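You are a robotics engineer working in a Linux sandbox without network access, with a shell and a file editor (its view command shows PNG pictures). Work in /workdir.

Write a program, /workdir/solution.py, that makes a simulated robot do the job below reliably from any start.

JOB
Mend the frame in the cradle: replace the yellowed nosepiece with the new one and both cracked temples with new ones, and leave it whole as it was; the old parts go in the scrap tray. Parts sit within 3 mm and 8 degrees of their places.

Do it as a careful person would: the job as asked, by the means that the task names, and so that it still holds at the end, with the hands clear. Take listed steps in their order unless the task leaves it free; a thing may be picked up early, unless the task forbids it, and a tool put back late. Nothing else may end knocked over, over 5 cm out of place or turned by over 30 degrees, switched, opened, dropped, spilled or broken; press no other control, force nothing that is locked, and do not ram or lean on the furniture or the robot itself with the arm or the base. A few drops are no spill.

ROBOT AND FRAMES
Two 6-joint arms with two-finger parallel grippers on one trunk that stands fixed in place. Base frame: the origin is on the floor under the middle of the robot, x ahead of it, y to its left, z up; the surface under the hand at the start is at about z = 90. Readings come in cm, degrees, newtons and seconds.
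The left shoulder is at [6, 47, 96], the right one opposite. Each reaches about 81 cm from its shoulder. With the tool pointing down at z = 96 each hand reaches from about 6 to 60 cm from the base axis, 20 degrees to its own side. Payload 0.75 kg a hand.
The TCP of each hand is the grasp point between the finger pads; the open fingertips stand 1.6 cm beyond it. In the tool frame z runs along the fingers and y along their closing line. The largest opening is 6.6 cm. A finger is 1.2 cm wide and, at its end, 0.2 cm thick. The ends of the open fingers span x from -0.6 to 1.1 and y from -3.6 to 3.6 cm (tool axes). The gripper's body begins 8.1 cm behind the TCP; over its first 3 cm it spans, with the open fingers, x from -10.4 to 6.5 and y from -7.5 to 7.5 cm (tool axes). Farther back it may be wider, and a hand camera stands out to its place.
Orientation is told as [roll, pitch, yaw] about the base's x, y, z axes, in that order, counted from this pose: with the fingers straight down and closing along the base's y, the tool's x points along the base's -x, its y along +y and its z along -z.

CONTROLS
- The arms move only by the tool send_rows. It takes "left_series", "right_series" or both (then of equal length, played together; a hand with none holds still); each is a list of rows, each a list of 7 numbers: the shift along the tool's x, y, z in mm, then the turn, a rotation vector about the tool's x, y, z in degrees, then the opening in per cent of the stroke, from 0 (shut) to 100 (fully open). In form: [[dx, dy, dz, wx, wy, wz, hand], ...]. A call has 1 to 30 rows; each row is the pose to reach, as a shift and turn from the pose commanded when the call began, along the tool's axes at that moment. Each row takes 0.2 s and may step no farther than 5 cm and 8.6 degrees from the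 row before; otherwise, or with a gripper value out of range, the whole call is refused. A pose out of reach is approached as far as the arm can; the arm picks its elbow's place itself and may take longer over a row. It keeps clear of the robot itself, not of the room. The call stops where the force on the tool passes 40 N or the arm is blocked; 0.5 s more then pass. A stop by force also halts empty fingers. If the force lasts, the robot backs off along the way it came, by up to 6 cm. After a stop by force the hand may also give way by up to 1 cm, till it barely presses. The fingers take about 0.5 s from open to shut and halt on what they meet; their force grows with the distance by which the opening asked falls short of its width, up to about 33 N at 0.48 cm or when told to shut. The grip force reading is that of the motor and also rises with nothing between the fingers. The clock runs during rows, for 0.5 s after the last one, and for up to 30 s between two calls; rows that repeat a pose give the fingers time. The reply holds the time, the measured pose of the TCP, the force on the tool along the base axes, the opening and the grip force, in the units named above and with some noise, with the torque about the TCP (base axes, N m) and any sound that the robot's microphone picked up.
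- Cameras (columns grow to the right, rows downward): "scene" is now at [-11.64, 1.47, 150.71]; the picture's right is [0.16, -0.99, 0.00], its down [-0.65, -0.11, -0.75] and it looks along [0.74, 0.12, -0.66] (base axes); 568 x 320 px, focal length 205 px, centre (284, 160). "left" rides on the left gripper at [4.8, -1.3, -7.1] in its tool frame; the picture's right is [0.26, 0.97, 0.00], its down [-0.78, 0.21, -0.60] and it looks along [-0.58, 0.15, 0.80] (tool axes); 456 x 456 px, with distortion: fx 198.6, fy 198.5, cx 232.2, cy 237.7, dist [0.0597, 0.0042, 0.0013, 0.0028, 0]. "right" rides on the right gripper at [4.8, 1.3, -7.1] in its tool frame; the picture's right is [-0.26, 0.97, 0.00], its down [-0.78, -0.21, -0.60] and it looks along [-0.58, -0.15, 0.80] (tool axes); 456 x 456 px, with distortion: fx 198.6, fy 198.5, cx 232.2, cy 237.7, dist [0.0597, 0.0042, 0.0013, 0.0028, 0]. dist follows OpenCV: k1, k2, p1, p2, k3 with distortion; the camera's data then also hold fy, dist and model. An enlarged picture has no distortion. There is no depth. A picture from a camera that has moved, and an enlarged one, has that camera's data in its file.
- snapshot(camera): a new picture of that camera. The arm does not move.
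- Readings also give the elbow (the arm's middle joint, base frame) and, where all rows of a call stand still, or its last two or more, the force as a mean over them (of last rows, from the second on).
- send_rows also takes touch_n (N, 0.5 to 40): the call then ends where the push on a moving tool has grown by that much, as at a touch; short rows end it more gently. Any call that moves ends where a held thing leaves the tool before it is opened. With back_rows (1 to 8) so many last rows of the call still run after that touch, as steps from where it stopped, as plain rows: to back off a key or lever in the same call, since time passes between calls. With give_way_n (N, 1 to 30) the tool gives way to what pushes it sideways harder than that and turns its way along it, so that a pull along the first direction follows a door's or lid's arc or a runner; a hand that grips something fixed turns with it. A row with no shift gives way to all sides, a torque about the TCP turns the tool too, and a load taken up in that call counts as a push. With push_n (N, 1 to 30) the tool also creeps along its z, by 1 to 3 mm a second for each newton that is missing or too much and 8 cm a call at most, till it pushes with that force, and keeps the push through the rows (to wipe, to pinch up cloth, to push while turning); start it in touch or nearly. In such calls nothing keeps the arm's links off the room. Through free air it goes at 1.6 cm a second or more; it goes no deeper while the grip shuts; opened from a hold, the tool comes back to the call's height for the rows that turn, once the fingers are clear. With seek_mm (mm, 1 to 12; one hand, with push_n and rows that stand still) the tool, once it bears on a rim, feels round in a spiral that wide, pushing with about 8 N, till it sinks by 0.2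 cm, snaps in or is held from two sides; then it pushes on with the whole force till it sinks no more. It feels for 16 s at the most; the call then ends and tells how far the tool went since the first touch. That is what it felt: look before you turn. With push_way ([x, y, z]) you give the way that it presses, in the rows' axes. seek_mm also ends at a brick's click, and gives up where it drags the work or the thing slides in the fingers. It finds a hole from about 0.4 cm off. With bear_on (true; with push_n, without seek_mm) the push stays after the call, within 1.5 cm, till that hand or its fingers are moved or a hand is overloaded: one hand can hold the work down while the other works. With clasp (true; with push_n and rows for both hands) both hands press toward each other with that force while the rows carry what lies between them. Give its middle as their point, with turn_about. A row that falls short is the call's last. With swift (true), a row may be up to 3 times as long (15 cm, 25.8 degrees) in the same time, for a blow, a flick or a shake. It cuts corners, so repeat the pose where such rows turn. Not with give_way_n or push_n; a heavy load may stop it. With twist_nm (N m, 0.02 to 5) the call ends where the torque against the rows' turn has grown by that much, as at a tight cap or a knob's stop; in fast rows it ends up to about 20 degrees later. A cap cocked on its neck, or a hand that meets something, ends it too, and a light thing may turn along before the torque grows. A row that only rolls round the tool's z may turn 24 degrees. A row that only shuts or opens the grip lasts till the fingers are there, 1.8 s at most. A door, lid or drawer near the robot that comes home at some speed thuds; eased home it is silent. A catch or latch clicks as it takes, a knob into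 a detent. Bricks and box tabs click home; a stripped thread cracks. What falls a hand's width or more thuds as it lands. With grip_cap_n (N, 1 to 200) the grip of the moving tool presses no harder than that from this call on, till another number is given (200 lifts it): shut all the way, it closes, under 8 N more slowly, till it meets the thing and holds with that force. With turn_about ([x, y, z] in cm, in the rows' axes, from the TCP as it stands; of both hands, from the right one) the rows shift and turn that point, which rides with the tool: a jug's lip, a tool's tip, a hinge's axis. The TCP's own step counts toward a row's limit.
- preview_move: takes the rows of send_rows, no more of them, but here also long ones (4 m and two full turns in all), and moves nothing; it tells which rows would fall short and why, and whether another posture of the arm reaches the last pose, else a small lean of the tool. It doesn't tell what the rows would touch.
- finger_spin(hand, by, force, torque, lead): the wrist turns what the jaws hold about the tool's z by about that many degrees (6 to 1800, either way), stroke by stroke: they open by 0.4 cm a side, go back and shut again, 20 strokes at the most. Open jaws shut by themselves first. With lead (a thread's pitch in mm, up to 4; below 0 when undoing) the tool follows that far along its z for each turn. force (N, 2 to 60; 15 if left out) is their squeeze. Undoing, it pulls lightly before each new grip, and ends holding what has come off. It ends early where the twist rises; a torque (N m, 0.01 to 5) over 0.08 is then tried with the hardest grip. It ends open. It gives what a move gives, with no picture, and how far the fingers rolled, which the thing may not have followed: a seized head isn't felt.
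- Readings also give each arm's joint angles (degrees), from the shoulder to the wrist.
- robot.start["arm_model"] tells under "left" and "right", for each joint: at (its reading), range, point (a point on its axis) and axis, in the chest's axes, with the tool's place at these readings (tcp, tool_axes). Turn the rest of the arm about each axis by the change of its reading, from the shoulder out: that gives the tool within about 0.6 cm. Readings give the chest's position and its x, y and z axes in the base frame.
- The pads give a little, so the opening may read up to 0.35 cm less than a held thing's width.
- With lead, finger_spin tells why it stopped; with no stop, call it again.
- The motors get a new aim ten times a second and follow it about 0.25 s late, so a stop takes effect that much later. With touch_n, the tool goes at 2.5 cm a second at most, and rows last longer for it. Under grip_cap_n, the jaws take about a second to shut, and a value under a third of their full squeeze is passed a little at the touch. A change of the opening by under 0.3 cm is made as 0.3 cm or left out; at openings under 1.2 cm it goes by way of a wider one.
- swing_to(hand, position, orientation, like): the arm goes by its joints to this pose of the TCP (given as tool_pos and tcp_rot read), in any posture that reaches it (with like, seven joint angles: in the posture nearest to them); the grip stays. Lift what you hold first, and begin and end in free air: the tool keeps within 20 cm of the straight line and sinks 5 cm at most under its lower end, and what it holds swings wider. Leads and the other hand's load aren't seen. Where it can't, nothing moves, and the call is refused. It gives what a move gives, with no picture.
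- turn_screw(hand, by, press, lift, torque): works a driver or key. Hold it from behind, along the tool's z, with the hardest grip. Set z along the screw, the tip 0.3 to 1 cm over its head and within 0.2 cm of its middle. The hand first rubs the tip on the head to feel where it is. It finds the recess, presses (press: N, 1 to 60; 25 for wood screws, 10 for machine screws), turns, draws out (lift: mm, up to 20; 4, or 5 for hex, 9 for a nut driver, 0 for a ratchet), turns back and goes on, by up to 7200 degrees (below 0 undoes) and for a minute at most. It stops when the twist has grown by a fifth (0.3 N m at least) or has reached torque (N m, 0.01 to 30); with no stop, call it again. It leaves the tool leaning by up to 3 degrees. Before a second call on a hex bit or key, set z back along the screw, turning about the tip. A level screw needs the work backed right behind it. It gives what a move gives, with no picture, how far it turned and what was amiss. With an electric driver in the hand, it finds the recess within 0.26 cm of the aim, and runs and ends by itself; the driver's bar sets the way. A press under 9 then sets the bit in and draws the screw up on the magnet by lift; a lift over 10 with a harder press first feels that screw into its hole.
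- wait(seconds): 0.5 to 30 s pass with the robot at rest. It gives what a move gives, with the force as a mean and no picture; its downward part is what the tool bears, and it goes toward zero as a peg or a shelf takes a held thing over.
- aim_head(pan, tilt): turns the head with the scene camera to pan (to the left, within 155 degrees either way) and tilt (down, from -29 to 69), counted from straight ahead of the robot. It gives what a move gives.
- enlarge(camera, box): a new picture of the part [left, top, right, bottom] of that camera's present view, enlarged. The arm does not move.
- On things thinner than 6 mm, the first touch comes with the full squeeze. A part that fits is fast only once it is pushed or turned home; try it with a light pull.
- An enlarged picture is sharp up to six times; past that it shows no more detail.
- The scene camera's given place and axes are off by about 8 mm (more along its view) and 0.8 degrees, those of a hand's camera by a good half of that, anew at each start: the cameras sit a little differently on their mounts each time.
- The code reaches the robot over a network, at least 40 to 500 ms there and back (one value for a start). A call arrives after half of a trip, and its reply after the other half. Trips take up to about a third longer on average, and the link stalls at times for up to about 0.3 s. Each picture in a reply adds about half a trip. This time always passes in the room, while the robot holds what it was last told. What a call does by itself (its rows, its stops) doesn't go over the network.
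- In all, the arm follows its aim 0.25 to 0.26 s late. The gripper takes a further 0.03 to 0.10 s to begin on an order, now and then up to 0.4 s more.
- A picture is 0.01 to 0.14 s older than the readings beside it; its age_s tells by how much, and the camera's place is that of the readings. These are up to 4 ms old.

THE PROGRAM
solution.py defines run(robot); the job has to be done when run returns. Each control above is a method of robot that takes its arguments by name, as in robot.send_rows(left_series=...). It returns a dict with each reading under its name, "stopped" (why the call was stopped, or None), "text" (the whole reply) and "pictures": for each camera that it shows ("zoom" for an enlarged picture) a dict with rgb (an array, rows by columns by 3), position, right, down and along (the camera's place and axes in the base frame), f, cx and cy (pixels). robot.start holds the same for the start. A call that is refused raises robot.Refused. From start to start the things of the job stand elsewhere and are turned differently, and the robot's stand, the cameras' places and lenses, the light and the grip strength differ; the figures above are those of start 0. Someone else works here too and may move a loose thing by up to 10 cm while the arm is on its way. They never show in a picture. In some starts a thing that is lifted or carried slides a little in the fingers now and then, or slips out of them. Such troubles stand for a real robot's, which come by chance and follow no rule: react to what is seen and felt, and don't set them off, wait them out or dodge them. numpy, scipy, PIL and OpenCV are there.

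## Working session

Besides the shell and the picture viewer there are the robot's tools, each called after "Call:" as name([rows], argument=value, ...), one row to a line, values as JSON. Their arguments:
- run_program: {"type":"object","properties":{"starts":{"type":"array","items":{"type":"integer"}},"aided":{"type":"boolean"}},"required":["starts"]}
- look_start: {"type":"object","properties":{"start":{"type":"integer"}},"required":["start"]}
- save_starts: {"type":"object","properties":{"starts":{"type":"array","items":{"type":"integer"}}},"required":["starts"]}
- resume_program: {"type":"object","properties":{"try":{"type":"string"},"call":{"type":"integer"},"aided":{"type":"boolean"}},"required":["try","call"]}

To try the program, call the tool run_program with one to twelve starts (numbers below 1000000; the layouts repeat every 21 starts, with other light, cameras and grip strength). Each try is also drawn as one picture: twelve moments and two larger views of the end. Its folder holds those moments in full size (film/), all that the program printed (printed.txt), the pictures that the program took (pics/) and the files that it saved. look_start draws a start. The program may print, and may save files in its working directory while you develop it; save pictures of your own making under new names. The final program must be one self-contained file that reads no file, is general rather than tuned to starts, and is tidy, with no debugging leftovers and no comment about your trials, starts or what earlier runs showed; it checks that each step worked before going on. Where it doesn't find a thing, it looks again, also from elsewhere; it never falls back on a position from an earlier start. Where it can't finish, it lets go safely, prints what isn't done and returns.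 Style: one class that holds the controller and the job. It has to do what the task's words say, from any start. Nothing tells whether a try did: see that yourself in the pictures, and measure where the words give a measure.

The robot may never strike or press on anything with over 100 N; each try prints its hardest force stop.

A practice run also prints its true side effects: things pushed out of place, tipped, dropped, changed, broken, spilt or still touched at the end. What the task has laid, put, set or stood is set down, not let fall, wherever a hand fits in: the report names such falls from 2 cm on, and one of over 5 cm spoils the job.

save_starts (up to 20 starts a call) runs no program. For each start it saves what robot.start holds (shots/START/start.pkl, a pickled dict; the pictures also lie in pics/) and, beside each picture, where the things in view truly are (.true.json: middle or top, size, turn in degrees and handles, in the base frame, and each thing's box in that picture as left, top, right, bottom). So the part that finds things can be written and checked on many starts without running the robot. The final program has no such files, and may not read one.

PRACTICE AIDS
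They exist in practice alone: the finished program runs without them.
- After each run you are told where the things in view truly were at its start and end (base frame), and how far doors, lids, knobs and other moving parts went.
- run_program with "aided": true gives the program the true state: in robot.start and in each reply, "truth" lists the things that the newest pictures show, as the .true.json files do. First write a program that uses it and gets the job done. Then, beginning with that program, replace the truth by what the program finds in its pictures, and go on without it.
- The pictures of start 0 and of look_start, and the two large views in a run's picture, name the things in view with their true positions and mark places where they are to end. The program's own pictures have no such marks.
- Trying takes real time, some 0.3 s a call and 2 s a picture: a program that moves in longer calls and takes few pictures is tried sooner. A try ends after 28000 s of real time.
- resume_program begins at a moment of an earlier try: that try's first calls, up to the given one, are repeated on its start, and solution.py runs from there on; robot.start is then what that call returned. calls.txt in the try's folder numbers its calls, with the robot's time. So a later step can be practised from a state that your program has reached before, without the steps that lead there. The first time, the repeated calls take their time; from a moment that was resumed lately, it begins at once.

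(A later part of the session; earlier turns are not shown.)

```bash
cd /workdir; cat src/e_see.py src/f_plan.py
```

```text
    # ---- seeing

    def enlarge(self, camera, uv, border):
        size = np.array(self.lenses[camera]["rgb"].shape[1::-1])
        low, high = np.clip(uv.min(0), 0, size), np.clip(uv.max(0), 0, size)
        half = size / 2 * np.clip(((high - low + 2 * border) / size).max(), 1 / 6, 1)
        middle = np.clip((low + high) / 2, half, size - half)
        box = [int(v) for v in np.r_[middle - half, middle + half]]
        return self.call("enlarge", camera=camera, box=box)["pictures"]["zoom"]

    def look(self, arm, points, border=14):
        """An enlarged picture that takes in the points, from a hand or (with None) from the head."""
        if arm is None:
            view = view_of(self.enlarge("scene", pixels(view_of(self.lenses["scene"]), points), border / 2))
            view.hide, view.from_head = self.bulk(self.left) + self.bulk(self.right), True
            return view
        lens, T = self.lenses[arm.name], self.hand(arm)
        local = put(inv(T @ arm.mount @ arm.camera), points)
        uv = local[:, :2] / np.maximum(local[:, 2:], 0.5)
        uv = uv * (1 + lens["dist"][0] * np.minimum((uv * uv).sum(1, keepdims=True), 3))
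        picture = self.enlarge(arm.name, uv * lens["f"] + (lens["cx"], lens["cy"]), border)
        view = view_of(picture, T @ arm.mount @ inv(self.reading(arm)))
        view.hide = self.screens(arm) + self.bulk(arm.other)[:9]
        return view

    def screens(self, arm):
        """The boxes of the fingers, which stand in their camera's way."""
        return self.bulk(arm)[:2] + self.bulk(arm)[7:9]

    def cargo(self, arm):
        return placed(self.held(arm), arm.load.bulk) if arm.load else []

    def in_sight(self, arm, poses, points, screens, opening=None):
        """For each pose of a hand, which of the points its camera sees past the screens."""
        camera, own = arm.mount @ arm.camera, self.body(arm, opening)
        local = put(inv(poses @ camera), points)
        return ((np.abs(local[..., :2]) < 0.98 * local[..., 2:]).all(-1)
                & ~blocked(camera[:3, 3], put(inv(poses), points), solid(own[:3] + own[7:9]))
                & ~blocked((poses @ camera)[:, None, :3, 3], points, solid(screens)))

    def watching(self, arm, point, R, far):
        """The hand's pose that shows a point from that far, clear of the fingers."""
        ahead = arm.camera[:3, 3] + np.multiply.outer(far, [-0.2, 0.08 * arm.side, 0.976])
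        return pose(R, point) @ shift(-ahead)

    def small_things(self, *without):
        """The boxes of the parts, loose, fitted or held."""
        return boxes_of(others(self.parts, without)) + self.cargo(self.left) + self.cargo(self.right)

    def accounted_for(self, *without):
        """The boxes and shapes of all that is known to stand on the bench."""
        things = others([self.frame, self.tray, self.board], without)
        return boxes_of(things) + boxes_of(things, "shape") + self.small_things(*without)

    # ---- measuring the hands

    def calibrate(self, arm):
        """Measure where the camera sits from the open fingers in its picture."""
        if arm.calibrated:
            return
        T, shape = self.hand(arm), fingertip_shape(self.gap(arm))
        view = self.look(arm, put(T, [FINGERTIP + 3.3 * Y, FINGERTIP - 3.3 * Y]), 45)
        view.hide, view.T = [], inv(T) @ view.T
        trials = near_and_far(view, np.eye(4), FINGERTIP, (0,), np.arange(0.8, 1.21, 0.025))
        rough = slide(shape, trials, view, "black", view.f / 5)[0]
        seen = fit(shape, shift(put(rough, FINGERTIP) - FINGERTIP), [view], "black",
                   (1, 1, 1, 0.3, 0.3, 0.3), prior=np.eye(4), pivot=view.T[:3, 3])
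        if seen.share > 0.5:
            arm.mount, arm.calibrated = inv(seen.T) @ arm.mount, True

    def learn(self, arm, true_hand, point, noise):
        """Kalman step for the arm's errors, from its pose as measured against a point of the work."""
        q = self.joints(arm)
        drift = np.minimum(0.03 + 0.01 * np.abs(q - arm.checked_at).max(), 0.35)
        doubt = arm.doubt + np.diag(np.square([0.3 * drift] + [drift] * 5 + [0.05] * 3))
        H = np.c_[levers(arm, q, point), np.eye(6, 3)]
        noise = noise + np.diag(np.square([0.015, 0.015, 0.015, 0.15, 0.3, 0.15]))
        gain = doubt @ H.T @ np.linalg.inv(H @ doubt @ H.T + noise)
        change = np.zeros(9)
        for _ in range(3):
            move = true_hand @ inv(self.hand(arm))
            step = gain @ (np.r_[put(move, point) - point, angle(move)] + H @ change) - change
            arm.error, arm.shoulder, change = arm.error + step[:6], arm.shoulder + step[6:], change + step
        arm.doubt, arm.checked_at = doubt - gain @ H @ doubt, q

    def frame_in_sight(self, arm, poses, screens):
        points = put(self.frame.at, self.frame.marks)
        return self.in_sight(arm, poses, points, self.room(self.bench, self.frame) + screens)

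    def locate(self, arm, rough=True):
        """Measure the hand against the frame; returns the corrected view, or None."""
        frame, move = self.frame, np.eye(4)
        seen = self.frame_in_sight(arm, self.hand(arm)[None], self.bulk(arm.other))[0]
        marks = frame.marks[seen] if seen.sum() > 5 else frame.marks
        view = self.look(arm, put(frame.at, marks), 30 if rough else 14)
        eye, middle, own = view.T, put(frame.at, marks.mean(0)), self.screens(arm) + self.cargo(arm)
        ridges = [ridge for ridge, out in CRADLE_RIDGES if (put(inv(frame.at), eye[:3, 3]) - ridge[0]) @ out > 0]
        world = self.bulk(arm.other)[:-1] + boxes_of(self.parts) + placed(frame.at, ridges)
        for spread in (None, (2, 2, 2, 6, 6, 6), (1, 1, 1, 3, 3, 3)) if rough else [(0.4, 0.4, 0.4, 1, 1, 1)]:
            view.T, view.hide = move @ eye, placed(move, own) + world
            seen = (fit(frame.shape, frame.at, [view], "blue", spread, pivot=marks.mean(0)) if spread else
                    Bag(T=slide(frame.shape, near_and_far(view, frame.at, middle), view, "blue", view.f / 5)[0]))
            move = frame.at @ inv(seen.T) @ move
        steep = (eye[2, 3] - middle[2]) / length(eye[:3, 3] - middle)   # seen from low down, rims blend with shadows
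        if seen.share < 0.38 + 0.2 * steep or seen.count < 80:
            return None
        self.learn(arm, move @ self.hand(arm), middle, seen.doubt)
        view.T, view.hide = move @ eye, self.screens(arm) + self.bulk(arm.other)[:9]
        return view

    def take_bearings(self, arm, near):
        """Measure the hand against the frame in a posture like the one it is about to work in."""
        back, up, aside, pitch = grid((3, 6, 9, 13), (0, 2.5, 6), (0, -4, 4), (0, -15, 15))
        R = near[:3, :3] @ about(Y, pitch)
        poses = pose(R, near[:3, 3] - back[:, None] * R[..., 2] + np.outer(up, Z) + aside[:, None] * R[..., 1])
        gaps = self.free_space(arm, poses, self.body(arm), self.room() + self.bulk(arm.other))
        shown = self.frame_in_sight(arm, poses, self.bulk(arm.other)).mean(1)
        merit = (np.minimum(shown, 0.7) + 0.1 * np.minimum(gaps, 3)
                 - 0.008 * length(poses[:, :3, 3] - near[:3, 3]) - 0.004 * np.abs(pitch))
        for T in spread_out(poses, np.where(gaps > 1.2, merit, -np.inf), 4):
            self.travel(arm, T)
            if self.locate(arm):
                return
        raise RuntimeError(f"the {arm.name} hand's camera doesn't find the frame")

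    def first_bearings(self, arm):
        """Measure the hand against the frame from so high up that its unknown error does no harm."""
        yaw, tilt, far = grid(range(-90, 91, 15), range(0, 61, 10), (28, 33))
        poses = self.watching(arm, put(self.frame.at, LENS_TOP * Z), pointing(yaw, tilt), far)
        gaps = self.free_space(arm, poses, self.body(arm), self.room() + self.bulk(arm.other))
        shown = self.frame_in_sight(arm, poses, self.bulk(arm.other)).mean(1)
        merit = shown + 0.2 * np.minimum(gaps, 6) - 0.01 * far - 0.02 * np.maximum(15 - reserve(arm, poses), 0)
        for T in spread_out(poses, np.where(gaps > 3.5, merit, -np.inf), 4):
            self.travel(arm, T)
            if self.locate(arm):
                return
        raise RuntimeError(f"the {arm.name} hand's camera doesn't find the frame")

    # ---- finding things

    def note(self, thing, seen):
        """Take over the pose of a thing, and of the parts that it carries, if it was seen well."""
        if seen.share < thing.sure or seen.count < 15:
            return False
        thing.at, thing.rest = seen.T, getattr(seen, "rest", thing.rest)
        for part in self.parts:
            if part.place == "seat" and thing is self.frame:
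                part.at = self.seat(part)
            if part.place == "board" and thing is self.board:
                part.at = thing.at @ HOLDERS[part.seat]
        return True

    def close_up(self, arm, thing, points):
        view = self.look(arm, points)
        view.hide += self.small_things(thing)
        return view

    def recognise(self, arm, thing, reach=0):
        """Look whether a thing is where it was, or within reach of there."""
        points = put(thing.at, thing.marks)
        view = self.close_up(arm, thing, np.concatenate([points + reach * way for way in (X, -X, Y, -Y)]))
        if reach:
            return self.note(thing, match(view, thing, points.mean(0), reach))
        if thing.place == "board":
            return self.note(thing, fit_in_holder(view, thing))
        fits = [refit(view, thing, thing.rest, T, 0.5) for T in nearby(view, thing, thing.shape)]
        return self.note(thing, max(fits, key=worth))

    def scan(self, arm, thing, points):
        """Look for a thing wherever its colour shows between the corners of a level region."""
        thing.level = round(points[0, 2] - BENCH, 1)
        view = self.look(arm, points, 14 * bool(thing.level))
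        view.hide += self.small_things(thing) if thing.level else self.accounted_for(thing)
        radius = length(thing.marks - thing.marks.mean(0)).max()
        best = Bag(share=0, count=0)
        for middle in islice(blobs(view, thing.colour, radius, points), 8):
            if arm is None and any(length(middle - place) < 2 for place in thing.not_at):
                continue
            view = self.close_up(arm, thing, middle + (radius + 1) * np.array([X, -X, Y, -Y]))
            best = max(best, match(view, thing, middle, 1 + radius / 2), key=worth)
            if best.share > thing.sure + 0.15:
                break
        return self.note(thing, best)

    def regions(self, thing):
        """Corners of where a thing is looked for: the work place, what a part may have dropped on, the bench's pieces."""
        middle, half = ((42, 0, BENCH), (18, 45, 0)) if self.frame.at is None else (put(self.frame.at, -2 * X), (16, 31, 0))
        pieces = [SQUARE * (0.55, 0.27, 0) + (x, y, 0) for y, x in product((0, -0.38, 0.38, -0.75, 0.75), (0.45, -0.45))]
        under = [self.frame] * (thing.seat == "nose") + [self.board] + [self.tray] * (not thing.scrap) if thing.handled else []
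        return [middle + SQUARE * half, *(put(other.at, other.floor) for other in under if other.at is not None),
                *(middle + corners * half for corners in pieces)]

    def glance(self, thing, thorough=False):
        """Look for a thing from the head."""
        return any(self.scan(None, thing, points) for points in self.regions(thing)[:None if thorough else 1])

    def overviews(self, arm, points, far):
        """Poses from which a hand's camera looks steeply down on the points, the best first."""
        yaw, tilt, spin, far = grid(range(-150, 181, 30), range(0, 51, 10), (0, 180), (far, 1.3 * far, 1.7 * far))
        poses = self.watching(arm, points.mean(0), pointing(yaw, tilt, spin), far)
        gaps = self.free_space(arm, poses, self.body(arm), self.room() + self.bulk(arm.other))
        poses, gaps = poses[gaps > 1.5], gaps[gaps > 1.5]
        sight = (poses @ arm.camera)[:, :3, 3] - points.mean(0)
        screens = [box for box in self.room(self.bench) if distance(points[None], solid([box]))[0] > 0.2]
        shown = self.in_sight(arm, poses, points, screens).mean(1)
        return spread_out(poses, 2 * shown + 2 * sight[:, 2] / length(sight) - 0.02 * length(sight)
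                          + 0.1 * np.minimum(gaps, 4) - 0.002 * np.abs(joints_for(arm, poses) - self.joints(arm)).max(1), 3)

    def search(self, thing):
        """Look for a thing all over the work place: from the head, then from the hands."""
        self.park(*self.arms)
        thing.at = None
        if self.glance(thing, thorough=True):
            return
        for points in self.regions(thing)[1:]:
            arm = self.nearest_arm(points.mean(0))
            self.park(arm.other)
            for T in self.overviews(arm, points, 24)[:1]:
                self.travel(arm, T)
                if self.scan(arm, thing, points):
                    return
        raise RuntimeError(f"the {thing.name} isn't found")

    def inspect(self, arm, thing):
        """Measure a thing from close by with the hand that is to take from it."""
        self.park(arm.other)
        points = put(thing.at, thing.marks)
        for T in self.overviews(arm, points, 13 + length(points - points.mean(0)).max()):
            self.travel(arm, T)
            if self.recognise(arm, thing, 1.5):
                return True
            if not thing.level and self.scan(arm, thing, np.r_[points.mean(0)[:2], BENCH] + SQUARE * (10, 10, 0)):
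                return False
        thing.not_at.append(points.mean(0))
        self.search(thing)
        return False

    def shows(self, part, region):
        """Whether the head, or else a hand, sees some of a part's colour within convex pieces."""
        def seen_by(arm):
            view = self.look(arm, points, 20)
            pixel = (length(points.mean(0) - view.T[:3, 3]) / view.f) ** 2
            self.area = pixel * (mask(view, part.colour) * cover(view, region)).sum()  #DEV
            return pixel * (mask(view, part.colour) * cover(view, region)).sum() > 0.25

        points = np.concatenate(region)
        self.park(*self.arms)
        if seen_by(None):
            return True
        arm = self.nearest_arm(points.mean(0))
        for T in self.overviews(arm, points, 22):
            self.travel(arm, T)
            if seen_by(arm):
                return True
        return False

    def check_frame(self):
        """Tell if the head sees the frame away from where it lay."""
        self.park(*self.arms)
        points = put(self.frame.at, self.frame.marks)
        seen = match(self.close_up(None, self.frame, points), self.frame, points.mean(0), 3)
        self.astray = seen.share, length(put(seen.T, self.frame.marks) - points).max()  #DEV
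        if seen.share > 0.6 and length(put(seen.T, self.frame.marks) - points).max() > 0.9:
            print("Not done: the frame doesn't lie in its cradle.")

    def survey(self):
        """Get to know the cameras, the arms and the bench."""
        for arm in self.arms:
            self.calibrate(arm)
        self.park(*self.arms)
        for tilt in 50, 40, 58:
            self.call("aim_head", pan=0, tilt=tilt)
            self.lenses["scene"] = self.call("snapshot", camera="scene")["pictures"]["scene"]
            if all(thing.at is not None or self.glance(thing, thorough=True) for thing in (self.frame, self.board, self.tray)):
                break
        if self.frame.at is None:
            raise RuntimeError("the frame isn't found")
        self.glance(self.new[0])
        self.map_clutter()
        for arm in self.arms:
            self.calibrate(arm)
            if not arm.calibrated:
                raise RuntimeError(f"the {arm.name} hand's camera doesn't find its fingers")
            self.first_bearings(arm)
            self.park(arm)
        for thing in self.board, self.tray:
            if thing.at is None:
                self.search(thing)

    def map_clutter(self):
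        """Box in whatever else lies behind the cradle, and keep out of the back of the bench."""
        x, y, _ = self.frame.at[:3, 3]
        view = self.look(None, np.c_[grid((x + 5, x + 24), (y - 40, y + 40), (BENCH,)).T], 0)
        view.hide += self.accounted_for()
        self.clutter.bulk = [span(x + 24, 100, -90, 90, 0, 30)]
        for colour in "red", "blue", "black":
            for patch in patches(view, colour):
                low, high = patch.min(0), patch.max(0)
                if x + 6 < low[0] < x + 22 and low[1] < y + 45 and high[1] > y - 35:
                    self.clutter.bulk.append(span(low[0] - 0.3, high[0], low[1], high[1], 0, 5))

    # ---- choosing poses

    def clear_at(self, arm, poses, opening, near, moves=(2.5 * Z,)):
        """The clearance at poses where the fingertips are meant to come close to the things in near."""
        hand, tips = hand_shape(arm, opening), fingertip_shape(opening)
        gaps = self.free_space(arm, poses, hand + tips, self.room(self.bench, *near), moves)
        good = gaps > 0
        gaps[good] = np.minimum(gaps[good], 0.7 + self.free_space(arm, poses[good], hand, boxes_of([self.bench, *near])))
        return np.where(good, gaps, -np.inf)

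    def merits(self, arm, part, at, which, near):
        """How good each of the chosen grips is with the part at that pose; -inf where it can't be had."""
        poses, merit = at @ part.grips[which], np.full(len(part.grips), -np.inf)
        near = [Bag(at=at, bulk=part.bulk), *near]
        stood, part.at = part.at, None
        gaps = self.clear_at(arm, poses, part.opening, near)
        lowest = put(poses, np.concatenate(fingertip_shape(part.opening)))[..., 2].min(1)
        gaps[lowest < put(at, np.concatenate(part.shape))[:, 2].min() + 0.1] = -np.inf
        good = gaps > 0.3
        gaps[good] = np.minimum(gaps[good], self.clear_at(arm, poses[good] @ STAND_OFF, part.opening, near, ()) - 0.3)
        part.at = stood
        merit[which] = np.where(gaps > 0.3, np.minimum(gaps, 2) - 0.04 * np.maximum(15 - reserve(arm, poses), 0), -np.inf)
        return merit

    def sweep(self, arm, T, part):
        """The boxes that a hand fills while it goes to a part and lifts it."""
        return [box for U in (T, shift(3 * Z) @ T, shift(6 * Z) @ T, T @ STAND_OFF) for box in self.bulk(arm, U, part.opening)]

    def holds(self, arm, part, ways, sweep=None):
        """Ways to press the frame down while a part is pulled, rated, the best first.

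        A way is a point on a lens, or in the middle for the nosepiece, and the hand's three angles.
        On the nosepiece the fingers lie flat and reach over its bar, or they would wedge in its wings;
        on a lens they stand on a corner, since it clings to their edge.
        """
        x, y, yaw, tilt, spin = ways
        nose = [other for other in others(self.parts, [part]) if other.seat == "nose" and other.place == "seat"]
        on_nose = np.abs(y) < 2
        points = np.c_[np.clip(x, -0.4, 0.8), np.clip(y, -4.4, 4.4), 0 * x + LENS_TOP]
        points[on_nose] = put(SEATS["nose"], NOSE_TOP * Z)
        edges = np.array([(-1.9, 0), (1.9, 0), (0, -6.7), (0, 6.7)])        # that the frame would tip over
        lever = ((length(edges) ** 2 - edges @ SEATS[part.seat][:2, 3])
                 / (length(edges) ** 2 - points[:, :2] @ edges.T)).max(1)
        points += on_nose[:, None] * (about(Z, yaw) @ (0.55, 0, -0.1))
        poses = self.frame.at @ tips_on(points, pointing(yaw, tilt, spin))
        gaps, flat = np.full(len(poses), -np.inf), (tilt > 64) & (np.cos(np.radians(spin)) > 0.92)
        for some, near in (~on_nose & (np.abs(poses[:, 2, 0]) > 0.5), []), (on_nose & (tilt > 50) & bool(nose), nose):
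            some = some & (lever < 2.5) & (tilt < 71)
            gaps[some] = self.clear_at(arm, poses[some], 0, [self.frame, *near])
        if sweep:
            some = gaps > 0
            gaps[some] = np.minimum(gaps[some], 0.7 * self.free_space(arm, poses[some], self.body(arm, 0), sweep))
        merit = (np.minimum(gaps, 2) + 2 * np.minimum(gaps - 1.1, 0) - lever - 0.008 * tilt - on_nose * np.where(flat, 0.7, 2.5)
                 - 0.05 * np.maximum(12 - reserve(arm, poses), 0))
        return [Bag(way=ways[:, i], hold=poses[i], lever=lever[i], gap=gaps[i], merit=merit[i])
                for i in best_of(merit, len(merit))]

    def drop_pose(self, arm, part, in_hand, floor=None):
        """The hand's pose that lays the part lowest on a floor, or in the scrap tray, and its height there."""
        floor = self.tray.at @ shift(TRAY_FLOOR * Z) if floor is None else floor
        poses = floor @ part.scrapped @ inv(in_hand)
        body = hand_shape(arm, part.opening) + fingertip_shape(part.opening) + placed(in_hand, part.bulk)
        poses = shift(np.outer(floor[2, 3] + 0.4 - put(poses, np.concatenate(body))[..., 2].min(1), Z)) @ poses
        for lift in 0, 0.7, 1.5:
            T = shift(lift * Z) @ poses
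            gaps = self.free_space(arm, T, body, self.room(self.bench, part), (6 * Z,))
            height = put(T @ in_hand, [part.middle])[:, 0, 2] - floor[2, 3]
            cost = np.where(gaps > 1, height - 0.5 * np.minimum(gaps, 2.5), np.inf)
            if cost.min() < np.inf:
                return T[cost.argmin()], height[cost.argmin()]
        return None, np.inf

    def nearest_arm(self, point):
        return min(self.arms, key=lambda arm: length(arm.shoulder - point))

    def plan_pull(self, part):
        """The grip by which the hand near the tray pulls the part, and where the other one holds the frame."""
        arm, random = self.nearest_arm(self.tray.at[:3, 3]), np.random.default_rng(0)
        merit = self.merits(arm, part, part.at, slice(None), [self.frame]) - part.grip_cost

        def paired(grip, ways):
            holds = self.holds(arm.other, part, np.transpose(ways), self.sweep(arm, part.at @ part.grips[grip], part))
            return [Bag(arm=arm, grip=grip, ways=np.array([hold.way for hold in holds[:15]]),
                        score=merit[grip] + best.merit, **vars(best)) for best in holds[:1]]

        ways = []
        for y in -4, -3.3, -2.4, 0, 2.4, 3.3, 4:
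            angles = ((range(-90, 106, 15), range(13, 68, 9), range(0, 360, 30)) if y else
                      (range(-60, 91, 6), range(52, 71, 3), range(-42, 43, 14)))
            holds = self.holds(arm.other, part, grid((0.4,), (y,), *angles))
            ways += [hold.way for hold in holds[:600:1 + min(len(holds), 600) // 120]]
        plans = [plan for grip in best_of(merit, 30 if ways else 0) for plan in paired(grip, ways)]
        best = Bag(score=-np.inf)
        for plan in sorted(plans, key=lambda plan: -plan.score)[:8]:
            for spread in 1, 0.7, 0.5, 0.3:
                scatter = spread * random.normal(size=(10, *plan.ways.shape)) * (0.3, 0.3, 7, 4, 12)
                plan, = paired(plan.grip, np.vstack([plan.ways, *(plan.ways + scatter)]))
            if plan.gap > 0.55 and plan.score > best.score:
                height = self.drop_pose(arm, part, inv(part.grips[plan.grip]))[1]
                plan.score -= 0.5 * max(height - 1.5, 0) if height < 4 else np.inf
                best = max(best, plan, key=lambda plan: plan.score)
        if best.score == -np.inf:
            raise RuntimeError(f"there is no way to pull the {part.name}")
        return best

    def prospects(self, arm, part):
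        """How good each grip is for taking the part to where it belongs."""
        if part.scrap:
            return np.full(len(part.grips), 2.0 if arm is self.nearest_arm(self.tray.at[:3, 3]) else -np.inf)
        merit = self.merits(arm, part, self.seat(part), part.fit_cost < np.inf, [self.frame]) - part.fit_cost
        good = merit > -np.inf
        poses, points = self.seat(part) @ part.grips[good], put(self.frame.at, self.frame.marks)
        shown = np.min([self.in_sight(arm, shift(up * Z) @ poses, points, boxes_of([self.clutter, *self.parts]), 1).mean(1)
                        for up in (0, 3)], 0)
        merit[good] -= np.where(shown > 0.2, 2 * np.maximum(0.6 - shown, 0), np.inf)
        merit[good] -= 0.12 * np.maximum((11 if part.top else 6) - reserve(arm, shift(2.5 * Z) @ poses), 0)
        return merit

    def free_spots(self, part, rest):
        """Poses in which a part can lie on the bench, well clear of everything."""
        x, y, yaw = grid((-8, 8), range(-12, 13, 4), range(0, 360, 30))
        spots = np.array([lying(part, rest, a, put(self.frame.at, (b, c, 0))) for a, b, c in zip(yaw, x, y)])
        return spots[clearance(solid(part.bulk), spots, solid(self.room(self.bench, part))) > 2]

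    def plan_fetch(self, part):
        """Which hand takes the part with which grip, and where it first lays it for a better grip, if it must."""
        under = [self.frame, self.board] if part.level else []
        picks = [self.merits(arm, part, part.at, slice(None), under) - part.grip_cost for arm in self.arms]
        ends = [self.prospects(arm, part) for arm in self.arms]
        plans = [Bag(arm=arm, grip=i, spot=None, score=pick[i] + end[i])
                 for arm, pick, end in zip(self.arms, picks, ends) for i in best_of(pick + end, 1)]
        for rest, good_enough in zip(part.rests, (2, -np.inf)):
            if part.place != "bench" or any(plan.score > good_enough for plan in plans):
                break
            for spot in self.free_spots(part, rest):
                onward = max((self.merits(arm, part, spot, best_of(end, 20), []) - part.grip_cost + end).max()
                             for arm, end in zip(self.arms, ends))
                for arm, pick in zip(self.arms, picks):
                    if onward - 1.5 > max([plan.score for plan in plans], default=-np.inf):
                        both = np.minimum(pick, self.merits(arm, part, spot, best_of(pick, 40), []) - part.grip_cost)
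                        plans += [Bag(arm=arm, grip=i, spot=spot, score=onward + both[i] - 3.3) for i in best_of(both, 1)]
        return max(plans, key=lambda plan: plan.score, default=Bag(score=-np.inf))

    def ease(self, first, second):
        """How well two spare parts can be fitted in this order."""
        score = self.plan_fetch(first).score
        stood, first.at = first.at, self.seat(first)
        score = min(score, self.plan_fetch(second).score)
        first.at = stood
        return score

    def plan_press(self, part):
        """The hand, and its pose, that sets the shut fingertips across the top of a part in its socket."""
        pitch, bank, yaw = grid(range(-50, 51, 10), range(-40, 41, 10), (-20, 0, 20, 160, 180, 200))
        poses = part.at @ tips_on((part.top + 0.15) * Z, about(Y, pitch) @ about(X, bank) @ pointing(yaw, 0))
        plans = []
        for arm in self.arms:
            gaps = self.clear_at(arm, poses, 0, [self.frame, part])
            merit = (np.minimum(gaps, 2) - 0.02 * np.abs(pitch) - 0.01 * np.abs(bank) - 0.01 * np.abs((yaw + 90) % 180 - 90)
                     - 0.05 * np.maximum(15 - reserve(arm, shift(2.5 * Z) @ poses), 0)
                     - 0.02 * length(poses[:, :3, 3] - self.hand(arm)[:3, 3]) - 0.002 * np.abs(joints_for(arm, poses) - self.joints(arm)).max(1))
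            plans += [(merit[i], arm, poses[i]) for i in best_of(np.where(gaps > 0.5, merit, -np.inf), 1)]
        if not plans:
            raise RuntimeError(f"there is no way to press the {part.name} home")
        return max(plans, key=lambda plan: plan[0])[1:]

    def lookouts(self, arm, T):
        """Poses from which the other hand sees the part go in, across this hand's line of sight."""
        part, other = arm.load, arm.other
        at = T @ part.in_hand
        yaw, tilt, spin, far = grid(range(-140, 141, 15), range(10, 61, 10), (0, -35, 35, 180), (14, 18, 23, 29))
        aim = 0.6 * put(at, part.middle / 3) + 0.4 * put(self.frame.at, LENS_TOP * Z)
        poses = self.watching(other, aim, pointing(yaw, tilt, spin), far)
        gaps = self.free_space(other, poses, self.body(other), self.room() + self.sweep(arm, T, part))
        poses, gaps = poses[gaps > 1.5], gaps[gaps > 1.5]
        screens = self.bulk(arm, T)[:9]
        frame_seen = self.frame_in_sight(other, poses, screens).mean(1)
        part_seen = self.in_sight(other, poses, put(at, part.near_peg), self.room(self.bench, self.frame) + screens)
        mine, theirs = at[:3, 3] - (T @ arm.camera)[:3, 3], at[:3, 3] - (poses @ other.camera)[:, :3, 3]
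        across = length(np.cross(mine / length(mine), theirs / length(theirs)[:, None]))
        return spread_out(poses, np.minimum(frame_seen, 0.7) + part_seen.mean(1) + 0.5 * part_seen[:, 0] + 1.5 * across
                          + 0.1 * np.minimum(gaps, 3.5) - 0.03 * length(theirs), 4)
```

```bash
cd /workdir; cat src/a_geo.py src/b_shapes.py
```

```text
"""Mend the spectacle frame in the cradle: a new nosepiece and two new temples.

Lengths are in cm, angles in degrees, poses are 4 x 4 matrices.  The motors' readings are
off by centimetres and degrees, so every hand measures its own error against the work with
its camera before it touches anything.
"""
from contextlib import suppress
from itertools import islice, product
from types import SimpleNamespace as Bag

import cv2
import numpy as np
from scipy.ndimage import percentile_filter
from scipy.spatial.transform import Rotation

# ------------------------------------------------------------------------------ poses

X, Y, Z = np.eye(3)


def turn(vector):
    """Rotation matrices of rotation vectors."""
    vector = np.asarray(vector, float)
    matrix = Rotation.from_rotvec(vector.reshape(-1, 3), degrees=True).as_matrix()
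    return matrix.reshape(vector.shape + (3,))


def about(axis, degrees):
    return turn(np.multiply.outer(degrees, axis))


def angle(R):
    return Rotation.from_matrix(R[:3, :3]).as_rotvec(degrees=True)


def pose(R=np.eye(3), p=(0, 0, 0)):
    T = np.zeros(np.broadcast_shapes(np.shape(R)[:-2], np.shape(p)[:-1]) + (4, 4))
    T[..., :3, :3], T[..., :3, 3], T[..., 3, 3] = R, p, 1
    return T


def shift(p):
    return pose(p=p)


def inv(T):
    return np.linalg.inv(T)


def put(T, points):
    """The points as the pose, or each of a stack of poses, places them."""
    points = np.asarray(points, float)
    place = T[:3, 3] if T.ndim == 2 else T[:, None, :3, 3]
    return points @ np.swapaxes(T[..., :3, :3], -1, -2) + place


def length(v):
    return np.linalg.norm(v, axis=-1)


def heading(v):
    return np.degrees(np.arctan2(v[..., 1], v[..., 0]))


def lean(T):
    """How far the z axis of a pose is from upright."""
    return np.degrees(np.arccos(np.clip(T[..., 2, 2], -1, 1)))


def best_of(merit, count):
    """The indices of the highest merits, leaving out the impossible."""
    return [i for i in np.argsort(-merit)[:count] if merit[i] > -np.inf]


def spread_out(poses, merit, count):
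    """The best few poses that aren't much alike."""
    chosen = []
    while len(chosen) < count and (merit > -np.inf).any():
        chosen.append(poses[merit.argmax()])
        unlike = length(put(poses, -8 * Z[None])[:, 0] - put(chosen[-1], -8 * Z))
        merit = np.where(unlike > 3.5, merit, -np.inf)
    return chosen


# ------------------------------------------------------------------------------- arms

UPPER_ARM, FOREARM, WRIST, CRANK = 30.594, 30.0, 19.98, 11.31
REACH = 60.3                                            # from the shoulder to the wrist
LOWEST = np.array([-170, -95, 12, -168, 12, -170])
HIGHEST = np.array([170, 66, 160, 168, 120, 170])
SLACK = np.array([0.3, 0.65, 0.3, 0.25, 0.2, 0.25])     # half the dead band of each joint
STIFFNESS = np.array([135, 340, 400, 88, 130, 40])      # of each joint, N cm per degree
SHOULDER_JOINT, WRIST_JOINTS = np.array([(0, 1, 0, 0, 0, 0), (0, 0, 0, 1, 1, 0)])
STROKE, EMPTY = 6.6, 0.12                               # openings of the fingers
FINGERTIP = np.array([0.33, 0, 1.6])
FINGERS_DOWN = np.diag([-1.0, 1, -1])
STAND_OFF = shift(-3.5 * Z)                             # from a grip back along the fingers


def arm_model(name):
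    """An arm as the robot believes it; the shoulder's place and the joints' errors are learnt."""
    side = 1 if name == "left" else -1
    axes = [(0.256 * side, 0.967, 0), (-0.776, 0.205 * side, -0.597), (-0.577, 0.153 * side, 0.802)]
    return Bag(name=name, side=side, shoulder=np.array([6, 47 * side, 96.0]), error=np.zeros(6),
               camera=pose(np.transpose(axes), (4.8, -1.3 * side, -7.1)))


def pointing(yaw, tilt, spin=0):
    """Hand axes: the fingers lean by tilt towards yaw and are rolled by spin."""
    return about(Z, yaw) @ about(-Y, tilt) @ FINGERS_DOWN @ about(Z, spin)


def tips_at(point, R, depth=0):
    """The hand's pose whose fingertips reach past the point by depth."""
    return pose(R, point) @ shift(np.multiply.outer(depth, Z) - FINGERTIP)


def tips_on(point, R):
    """The hand's pose whose shut fingertips stand on the point with their lowest corner."""
    return pose(R, point) @ shift(np.multiply.outer(np.clip(3 * R[..., 2, 0], -0.45, 0.45), X) - FINGERTIP)


def joints_for(arm, T):
    """Inverse kinematics; a pose out of reach gives a straight elbow."""
    R = T[..., :3, :3]
    w = T[..., :3, 3] - WRIST * R[..., 2] - arm.shoulder
    cosine = ((w * w).sum(-1) - UPPER_ARM ** 2 - FOREARM ** 2) / (2 * UPPER_ARM * FOREARM)
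    bend = np.arccos(np.clip(cosine, -1, 1))
    lift = np.arctan2(length(w[..., :2]), w[..., 2]) - np.arctan2(
        FOREARM * np.sin(bend), UPPER_ARM + FOREARM * np.cos(bend))
    lift, bend = np.degrees(lift), np.degrees(bend)
    M = np.swapaxes(about(Z, heading(w)) @ about(Y, lift + bend), -1, -2) @ R
    roll = heading(M[..., 2, :2] * (-1, 1))
    q = [heading(w), lift - CRANK, bend + CRANK, heading(M[..., 2]), lean(M), roll]
    return np.stack(q, -1) - arm.error


def links_at(arm, q):
    """Forward kinematics: the poses of the forearm (at the elbow) and of the hand."""
    q = np.moveaxis(q + arm.error, -1, 0)
    waist = about(Z, q[0])
    elbow = arm.shoulder + UPPER_ARM * (waist @ about(Y, q[1] + CRANK))[..., 2]
    forearm = waist @ about(Y, q[1] + q[2]) @ about(Z, q[3])
    R = forearm @ about(Y, q[4]) @ about(Z, q[5])
    return pose(forearm, elbow), pose(R, elbow + FOREARM * forearm[..., 2] + WRIST * R[..., 2])


def hand_at(arm, q):
    return links_at(arm, q)[1]


def levers(arm, q, point):
    """Per degree of each joint: the shift of a point that rides with the hand, and the turn."""
    moves = hand_at(arm, q + 0.01 * np.eye(6)) @ inv(hand_at(arm, q))
    return np.array([np.r_[put(T, point) - point, angle(T)] for T in moves]).T * 100


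def reserve(arm, T):
    """Degrees that the hand may lean before a joint's limit or the end of its reach; below zero beyond."""
    q = joints_for(arm, T)
    stretch = length(T[..., :3, 3] - WRIST * T[..., :3, 2] - arm.shoulder)
    return np.minimum(np.minimum(q - LOWEST, HIGHEST - q).min(-1), np.degrees((REACH - stretch) / WRIST))


def within_reach(arm, T):
    """The pose, leant about the fingertips by as little as brings it within the arm's reach."""
    tip = put(T, FINGERTIP)
    wrist, shoulder = put(T, -WRIST * Z) - tip, arm.shoulder - tip
    cosines = np.array([wrist @ shoulder, (wrist @ wrist + shoulder @ shoulder - REACH ** 2) / 2])
    now, most = np.degrees(np.arccos(np.clip(cosines / length(wrist) / length(shoulder), -1, 1)))
    axis = np.cross(wrist, shoulder)
    return shift(tip) @ pose(about(axis / length(axis), max(now - most, 0))) @ shift(-tip) @ T


# ------------------------------------------------------------------- solids and clearance

CORNERS = np.array(list(product((-1.0, 1.0), repeat=3)))
SQUARE = CORNERS[::2]
BEVELS = np.array([v / length(v) for v in (CORNERS[1:] + 1) / 2])
EDGES = [(i, i | bit) for i in range(8) for bit in (1, 2, 4) if not i & bit]
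FACES = np.array([[i for i in range(8) if bool(i & bit) == side][:3]
                  for bit in (1, 2, 4) for side in (False, True)])


def rounded(corners, bevel):
    """Points on a box whose edges are rounded."""
    return (corners[:, None] + CORNERS[:, None] * (BEVELS * 1.04 - 1) * bevel).reshape(-1, 3) if bevel else corners


def block(middle, size, bevel=0, R=np.eye(3)):
    """The corners of a box."""
    return rounded(CORNERS * size / 2, bevel) @ R.T + middle


def span(x0, x1, y0, y1, z0, z1, bevel=0):
    low, high = np.array([x0, y0, z0]), np.array([x1, y1, z1])
    return block((low + high) / 2, high - low, bevel)


def wedge(back, front, bevel=0):
    """Corners between two rectangles, each given as x0, x1, y0, y1, z."""
    return rounded(np.array([(r[i], r[2 + j], r[4]) for i in (0, 1) for j in (0, 1) for r in (back, front)]), bevel)


def placed(T, pieces):
    return [put(T, piece) for piece in pieces]


def solid(boxes):
    """Six-sided boxes as their planes, their corners and points along their edges."""
    boxes = np.array(boxes)
    a, b, c = np.moveaxis(boxes[:, FACES], 2, 0)
    normal = np.cross(b - a, c - a)
    normal *= (np.sign(((a - boxes.mean(1)[:, None]) * normal).sum(2)) / length(normal))[..., None]
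    planes = np.concatenate([normal, -(normal * a).sum(2, keepdims=True)], 2)
    edges = [np.linspace(box[i], box[j], int(min(length(box[i] - box[j]), 20) / 1.1) + 2)[1:-1]
             for box in boxes for i, j in EDGES]
    corners = boxes.reshape(-1, 3)
    return Bag(planes=planes.swapaxes(0, 1).astype("f4"), corners=corners,
               points=np.concatenate(edges + [corners]))


def distance(points, body):
    """The least distance of each row of points from a solid."""
    points = points.astype("f4")
    outside = points @ body.planes[0, :, :3].T + body.planes[0, :, 3]
    for plane in body.planes[1:]:
        np.maximum(outside, points @ plane[:, :3].T + plane[:, 3], out=outside)
    return outside.min((-1, -2))


def clearance(mover, poses, room):
    """The gap between the room and a solid at each of its poses."""
    chunks = np.array_split(poses, len(poses) // 40 + 1)
    return np.concatenate([np.minimum(distance(put(T, mover.points), room),
                                      distance(put(inv(T), room.corners), mover)) for T in chunks])


def blocked(a, b, body):
    """Whether the lines from the points a to the points b pass through a solid."""
    fa, fb = (np.einsum("...i,fmi->...fm", p.astype("f4"), body.planes[..., :3]) + body.planes[..., 3]
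              for p in np.broadcast_arrays(a, b))
    t = fa / np.where(fa == fb, 1, fa - fb)
    enter = np.where(fa > 0, np.where(fb > 0, 2, t), 0).max(-2)
    return (enter < np.where(fb > 0, t, 1).min(-2)).any(-1)


def fingertip_shape(gap):
    finger = wedge((-1.85, 1.75, 0.43, 2.15, -3), (-0.17, 0.83, 0, 0.15, 1.6)) + gap / 2 * Y
    return [finger, finger * (1, -1, 1)]


def hand_shape(arm, gap):
    """Everything of a hand behind its fingertips."""
    root = wedge((-2.8, 3, 0.4, 2.5, -7.5), (-1.85, 1.75, 0.43, 2.15, -3)) + gap / 2 * Y
    lens = -1.4 * arm.side
    return [root, root * (1, -1, 1),
            span(-2.6, 3.3, -7.6, 7.6, -10.4, -7.5), span(-3.7, 1.5, -2.1, 2.1, -14, -10),
            span(-10.7, -3.5, -2.3, 2.3, -14.4, -9.8), span(-2.8, 2.8, -3, 3, -22.5, -14),
            span(3.3, 6.6, lens - 1.3, lens + 1.3, -9.5, -6.9)]


FOREARM_SHAPE = span(-3, 3, -3, 3, 0, FOREARM + 2)


# ----------------------------------------------------------------------------- the work
# The origin of a thing is on the bench under its middle; that of a part is where its peg begins.

BENCH, LENS_TOP, NOSE_TOP, TRAY_FLOOR = 90.0, 1.5, 1.12, 0.4
SEATS = {"left": shift((0.8, 6.35, 2.48)), "right": shift((0.8, -6.35, 2.48)), "nose": shift((0.8, 0, 2.29))}
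HOLDERS = {"left": shift((4.5, 2.4, 1.6)), "right": shift((4.5, -2.4, 1.6))}
HOLDER_SHAPES = [span(3.65, 5.35, y - 0.5, y + 0.5, 0.8, 3.4) for y in (2.4, -2.4)]
TRAY_INSIDE = span(-9, 9, -5, 5, TRAY_FLOOR, 2)
CRADLE_RIDGES = [(span(-2.7, -2.25, -4.6, 4.6, 1.2, 1.7), -X), (span(2.25, 2.7, -4.6, 4.6, 1.2, 1.7), X),
                 (span(-0.4, 2, 6.95, 7.4, 1.2, 1.7), Y), (span(-0.4, 2, -7.4, -6.95, 1.2, 1.7), -Y)]


def grid(*choices):
    """Every combination of the choices, as one array for each."""
    return np.array(list(product(*choices)), float).T


def both_sides(pieces):
    return pieces + [piece * (1, -1, 1) for piece in pieces]


def thing(name, colour, shape, bulk, marks, yaws, rests=(np.eye(4),), sure=0.5, **more):
    """Something on the bench: its shape is what is seen, its bulk what the arms keep clear of.

    Marks are points to aim cameras at, yaws and rests the ways in which it may lie, and sure is
    the share of its outline that has to match.  Level is the height of what it lies on.
    """
    return Bag(name=name, colour=colour, shape=shape, bulk=bulk, marks=np.array(marks, float),
               yaws=yaws, rests=rests, rest=rests[0], sure=sure, at=None, level=0, place=None,
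               handled=False, not_at=[], **more)


def others(things, without):
    return [thing for thing in things if all(thing is not other for other in without)]


def boxes_of(things, kind="bulk"):
    return [box for thing in things if thing.at is not None for box in placed(thing.at, getattr(thing, kind))]


def resting(shape, *turns):
    """The poses in which a shape lies on the bench when turned so."""
    return [pose(R, -(np.concatenate(shape) @ R[2]).min() * Z) for R in turns]


def rim():
    """A lens's rim: a tube along a rounded rectangle, in convex pieces."""
    t, u = np.radians(np.arange(0, 361, 11.25)), np.radians(np.arange(0, 360, 22.5))
    way, half = np.c_[np.cos(t), np.sin(t), 0 * t], np.array([1.9, 2.35, 1])
    line, out = np.sign(way) * np.abs(way) ** 0.56 * half, np.sign(way) * np.abs(way) ** 1.44 / half
    rings = (line + (0, 3.3, 1.44))[:, None] + 0.24 * (
        (out / length(out)[:, None])[:, None] * np.cos(u)[:, None] + np.outer(np.sin(u), Z))
    return [np.r_[a, b] for a, b in zip(rings, rings[1:])]


def slab(half_x, half_y, radius, height):
    """A plate with rounded corners."""
    x, y, z, t = grid((-1, 1), (-1, 1), (0, height), np.radians(range(0, 91, 15)))
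    return np.c_[x * (half_x - radius + radius * np.cos(t)), y * (half_y - radius + radius * np.sin(t)), z]


def spectacle_frame():
    hinge = [span(0.22, 1.38, 5.6, 6.8, 1.2, 1.8, 0.1), span(0.225, 1.375, 5.925, 6.775, 1.7, 2.48)]
    bridge = [span(0.34, 1.26, -1.1, 1.1, 1.2, 1.68, 0.08), span(0.42, 1.18, -0.525, 0.525, 1.6, 2.28)]
    cradle = [span(-3.2, 3.2, -9.8, 9.8, 0, 0.5), span(-3.2, 3.2, -7.8, 7.8, 0, 1.7)]
    marks = [(1.9 * np.cos(a), side * (3.3 + 2.4 * np.sin(a)), 1.7)
             for side in (1, -1) for a in np.radians(range(0, 360, 36))] + [(0.8, 6.9, 1.7), (0.8, -6.9, 1.7)]
    return thing("frame", "blue", both_sides(rim() + hinge) + bridge, cradle + both_sides(hinge[1:]),
                 marks, range(-30, 31, 10), sure=0.4, floor=SQUARE * (3.2, 7.8, 0) + LENS_TOP * Z)


def scrap_tray():
    walls = both_sides([span(-9.5, 9.5, 5.1, 5.5, 0, 3.5)])
    walls += [span(x - 0.2, x + 0.2, -5.5, 5.5, 0, 3.5) for x in (-9.3, 9.3)]
    marks = np.c_[grid((-9.5, -3, 3, 9.5), (-5.5, 5.5), (3.5,)).T]
    return thing("scrap tray", "red", [slab(9.5, 5.5, 1, 3.5)], walls, marks, range(-90, 90, 10),
                 floor=SQUARE * (9, 5, 0) + TRAY_FLOOR * Z)


def spares_board():
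    bulk = [span(-7, 7, -5, 5, 0, 0.8), span(-4.6, -2.4, -1.1, 1.1, 0.8, 2.2), *HOLDER_SHAPES]
    marks = np.c_[grid((-7, 0, 7), (-5, 5), (0.8,)).T]
    return thing("spares board", "green", [slab(7, 5, 0.75, 0.8)], bulk, marks, range(-90, 90, 10),
                 floor=SQUARE * (7, 5, 0) + 0.8 * Z)


def temple(name, colour, seat):
    """A temple, gripped by the faces or the edges of its shank."""
    def pieces(bevel):
        return [wedge((-0.555, 0.555, -0.21, 0.21, 0), (-0.3, 0.3, -0.21, 0.21, 10.18), bevel),
                block((-1.22, 0, 11.61), (0.86, 0.42, 3.55), bevel, about(Y, -32.5)),
                span(-0.3, 0.3, -0.15, 0.15, -0.61, 0.2, bevel / 2)]

    marks = [(0, 0, z) for z in (-0.6, 1, 2.5, 7, 10)] + [(-2.2, 0, 13.2)]
    upright = grid((3.5, 4.5, 6, 8), range(0, 360, 90), (0, -12, 12), range(30, 96, 8), (0, 180), (0,))
    fallen = grid((3.5, 4.5, 6, 8), (90, 270), (0,), range(50, 131, 8), (0, 180), (1,))
    height, yaw, skew, tilt, spin, shallow = np.c_[upright, fallen]
    by_edges = yaw % 180 > 0
    depth = np.where(shallow, (0.07 - 0.5 * np.abs(np.cos(np.radians(tilt)))) / np.sin(np.radians(tilt)), np.where(by_edges, 0.65, 0.85))
    grips = tips_at(np.outer(height, Z), pointing(yaw + skew, tilt, spin), depth)
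    y, way, yaw, slope, roll = grid((-2, 0, 2), (0, 180), (-15, 0, 15), (75, 90, 105), range(0, 360, 30))
    middle = np.array([-0.7, 0, 6.5])
    scrapped = pose(about(Z, way + yaw) @ about(Y, slope) @ about(Z, roll), np.outer(y, Y)) @ shift(-middle)
    return thing(name, colour, pieces(0.08), pieces(0), marks, range(0, 360, 10), resting(pieces(0), about(X, 90), about(X, -90)),
                 seat=seat, peg=0.6, top=None, near_peg=np.array(marks[:3]), middle=middle, opening=2.2, grips=grips, widths=np.where(by_edges, 0.78, 0.34), scrapped=scrapped,
                 grip_cost=0.03 * height + 0.03 * np.abs(skew) + np.where(shallow, 2 - 3 * depth, 0.004 * np.abs(tilt - 65)),
                 fit_cost=np.where((skew == 0) & (spin == 0), 0.1 * height + 1.4 * by_edges, np.inf))


def nosepiece(name, colour):
    """A nosepiece, gripped across its wings or from the end of a wing to the back of its bar."""
    def pieces(bevel):
        wing = block((-0.625, 0.754, 0.6), (2.1, 0.45, 1.02), 0.87 * bevel, about(Z, -13))
        return [span(-0.4, 0.4, -0.81, 0.81, 0, 1.12, bevel), *both_sides([wing]),
                span(-0.135, 0.135, -0.29, 0.29, -0.49, 0.1)]

    marks = [(0, 0, -0.5), *np.concatenate(both_sides([np.array([(0.3, 0.7, 1.1), (-1.6, 1, 1.1), (-1.6, 1, 0.1)])]))]
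    yaw, tilt, bank, spin = grid((0, 180), (*range(0, 65, 8), 120, 135, 150), (0, -10, 10), (0, 180))
    across = tips_at(np.array([-0.55, 0, 0.6]), about(X, bank) @ pointing(yaw, tilt, spin), 0.35)
    grip_cost, fit_cost = 0.004 * tilt + 0.04 * np.abs(bank), np.where((tilt < 90) & (bank == 0), 0, np.inf)
    side, skew, tilt, bank, spin = grid((1, -1), (0, 13, 24), range(0, 65, 8), (0, -10, 10, 20), (0, 180))
    along = tips_at(np.c_[0 * side - 0.62, -0.72 * side, 0 * side + 0.6],
                    about(Y, bank) @ pointing(side * (90 + skew), tilt, spin), 0.35)
    grip_cost = np.r_[grip_cost, 0.3 + 0.004 * tilt + 0.025 * np.abs(bank) + 0.01 * np.abs(skew - 10)]
    x, y, yaw, slope, roll = grid((-4, 0, 4), (-2, 0, 2), range(0, 360, 30), (-30, 0, 30), (-40, 0, 40))
    middle = np.array([-0.6, 0, 0.5])
    scrapped = pose(about(Z, yaw) @ about(Y, slope) @ about(X, roll), np.c_[x, y, 0 * x]) @ shift(-middle)
    rests = resting(pieces(0.12), *(about(Y, pitch) @ about(X, roll) for pitch, roll in (
        (-20, 0), (90, 0), (5, 41), (5, -41), (11, 90), (11, -90), (-90, 0), (0, 180))))
    return thing(name, colour, pieces(0.22), pieces(0), marks, range(0, 360, 15), rests,
                 seat="nose", peg=0.5, top=NOSE_TOP, near_peg=np.array(marks), middle=middle, opening=3.2, grips=np.r_[across, along], widths=np.full(len(grip_cost), 1.85), scrapped=scrapped,
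                 grip_cost=grip_cost, fit_cost=np.r_[fit_cost, np.full(len(along), np.inf)])
```

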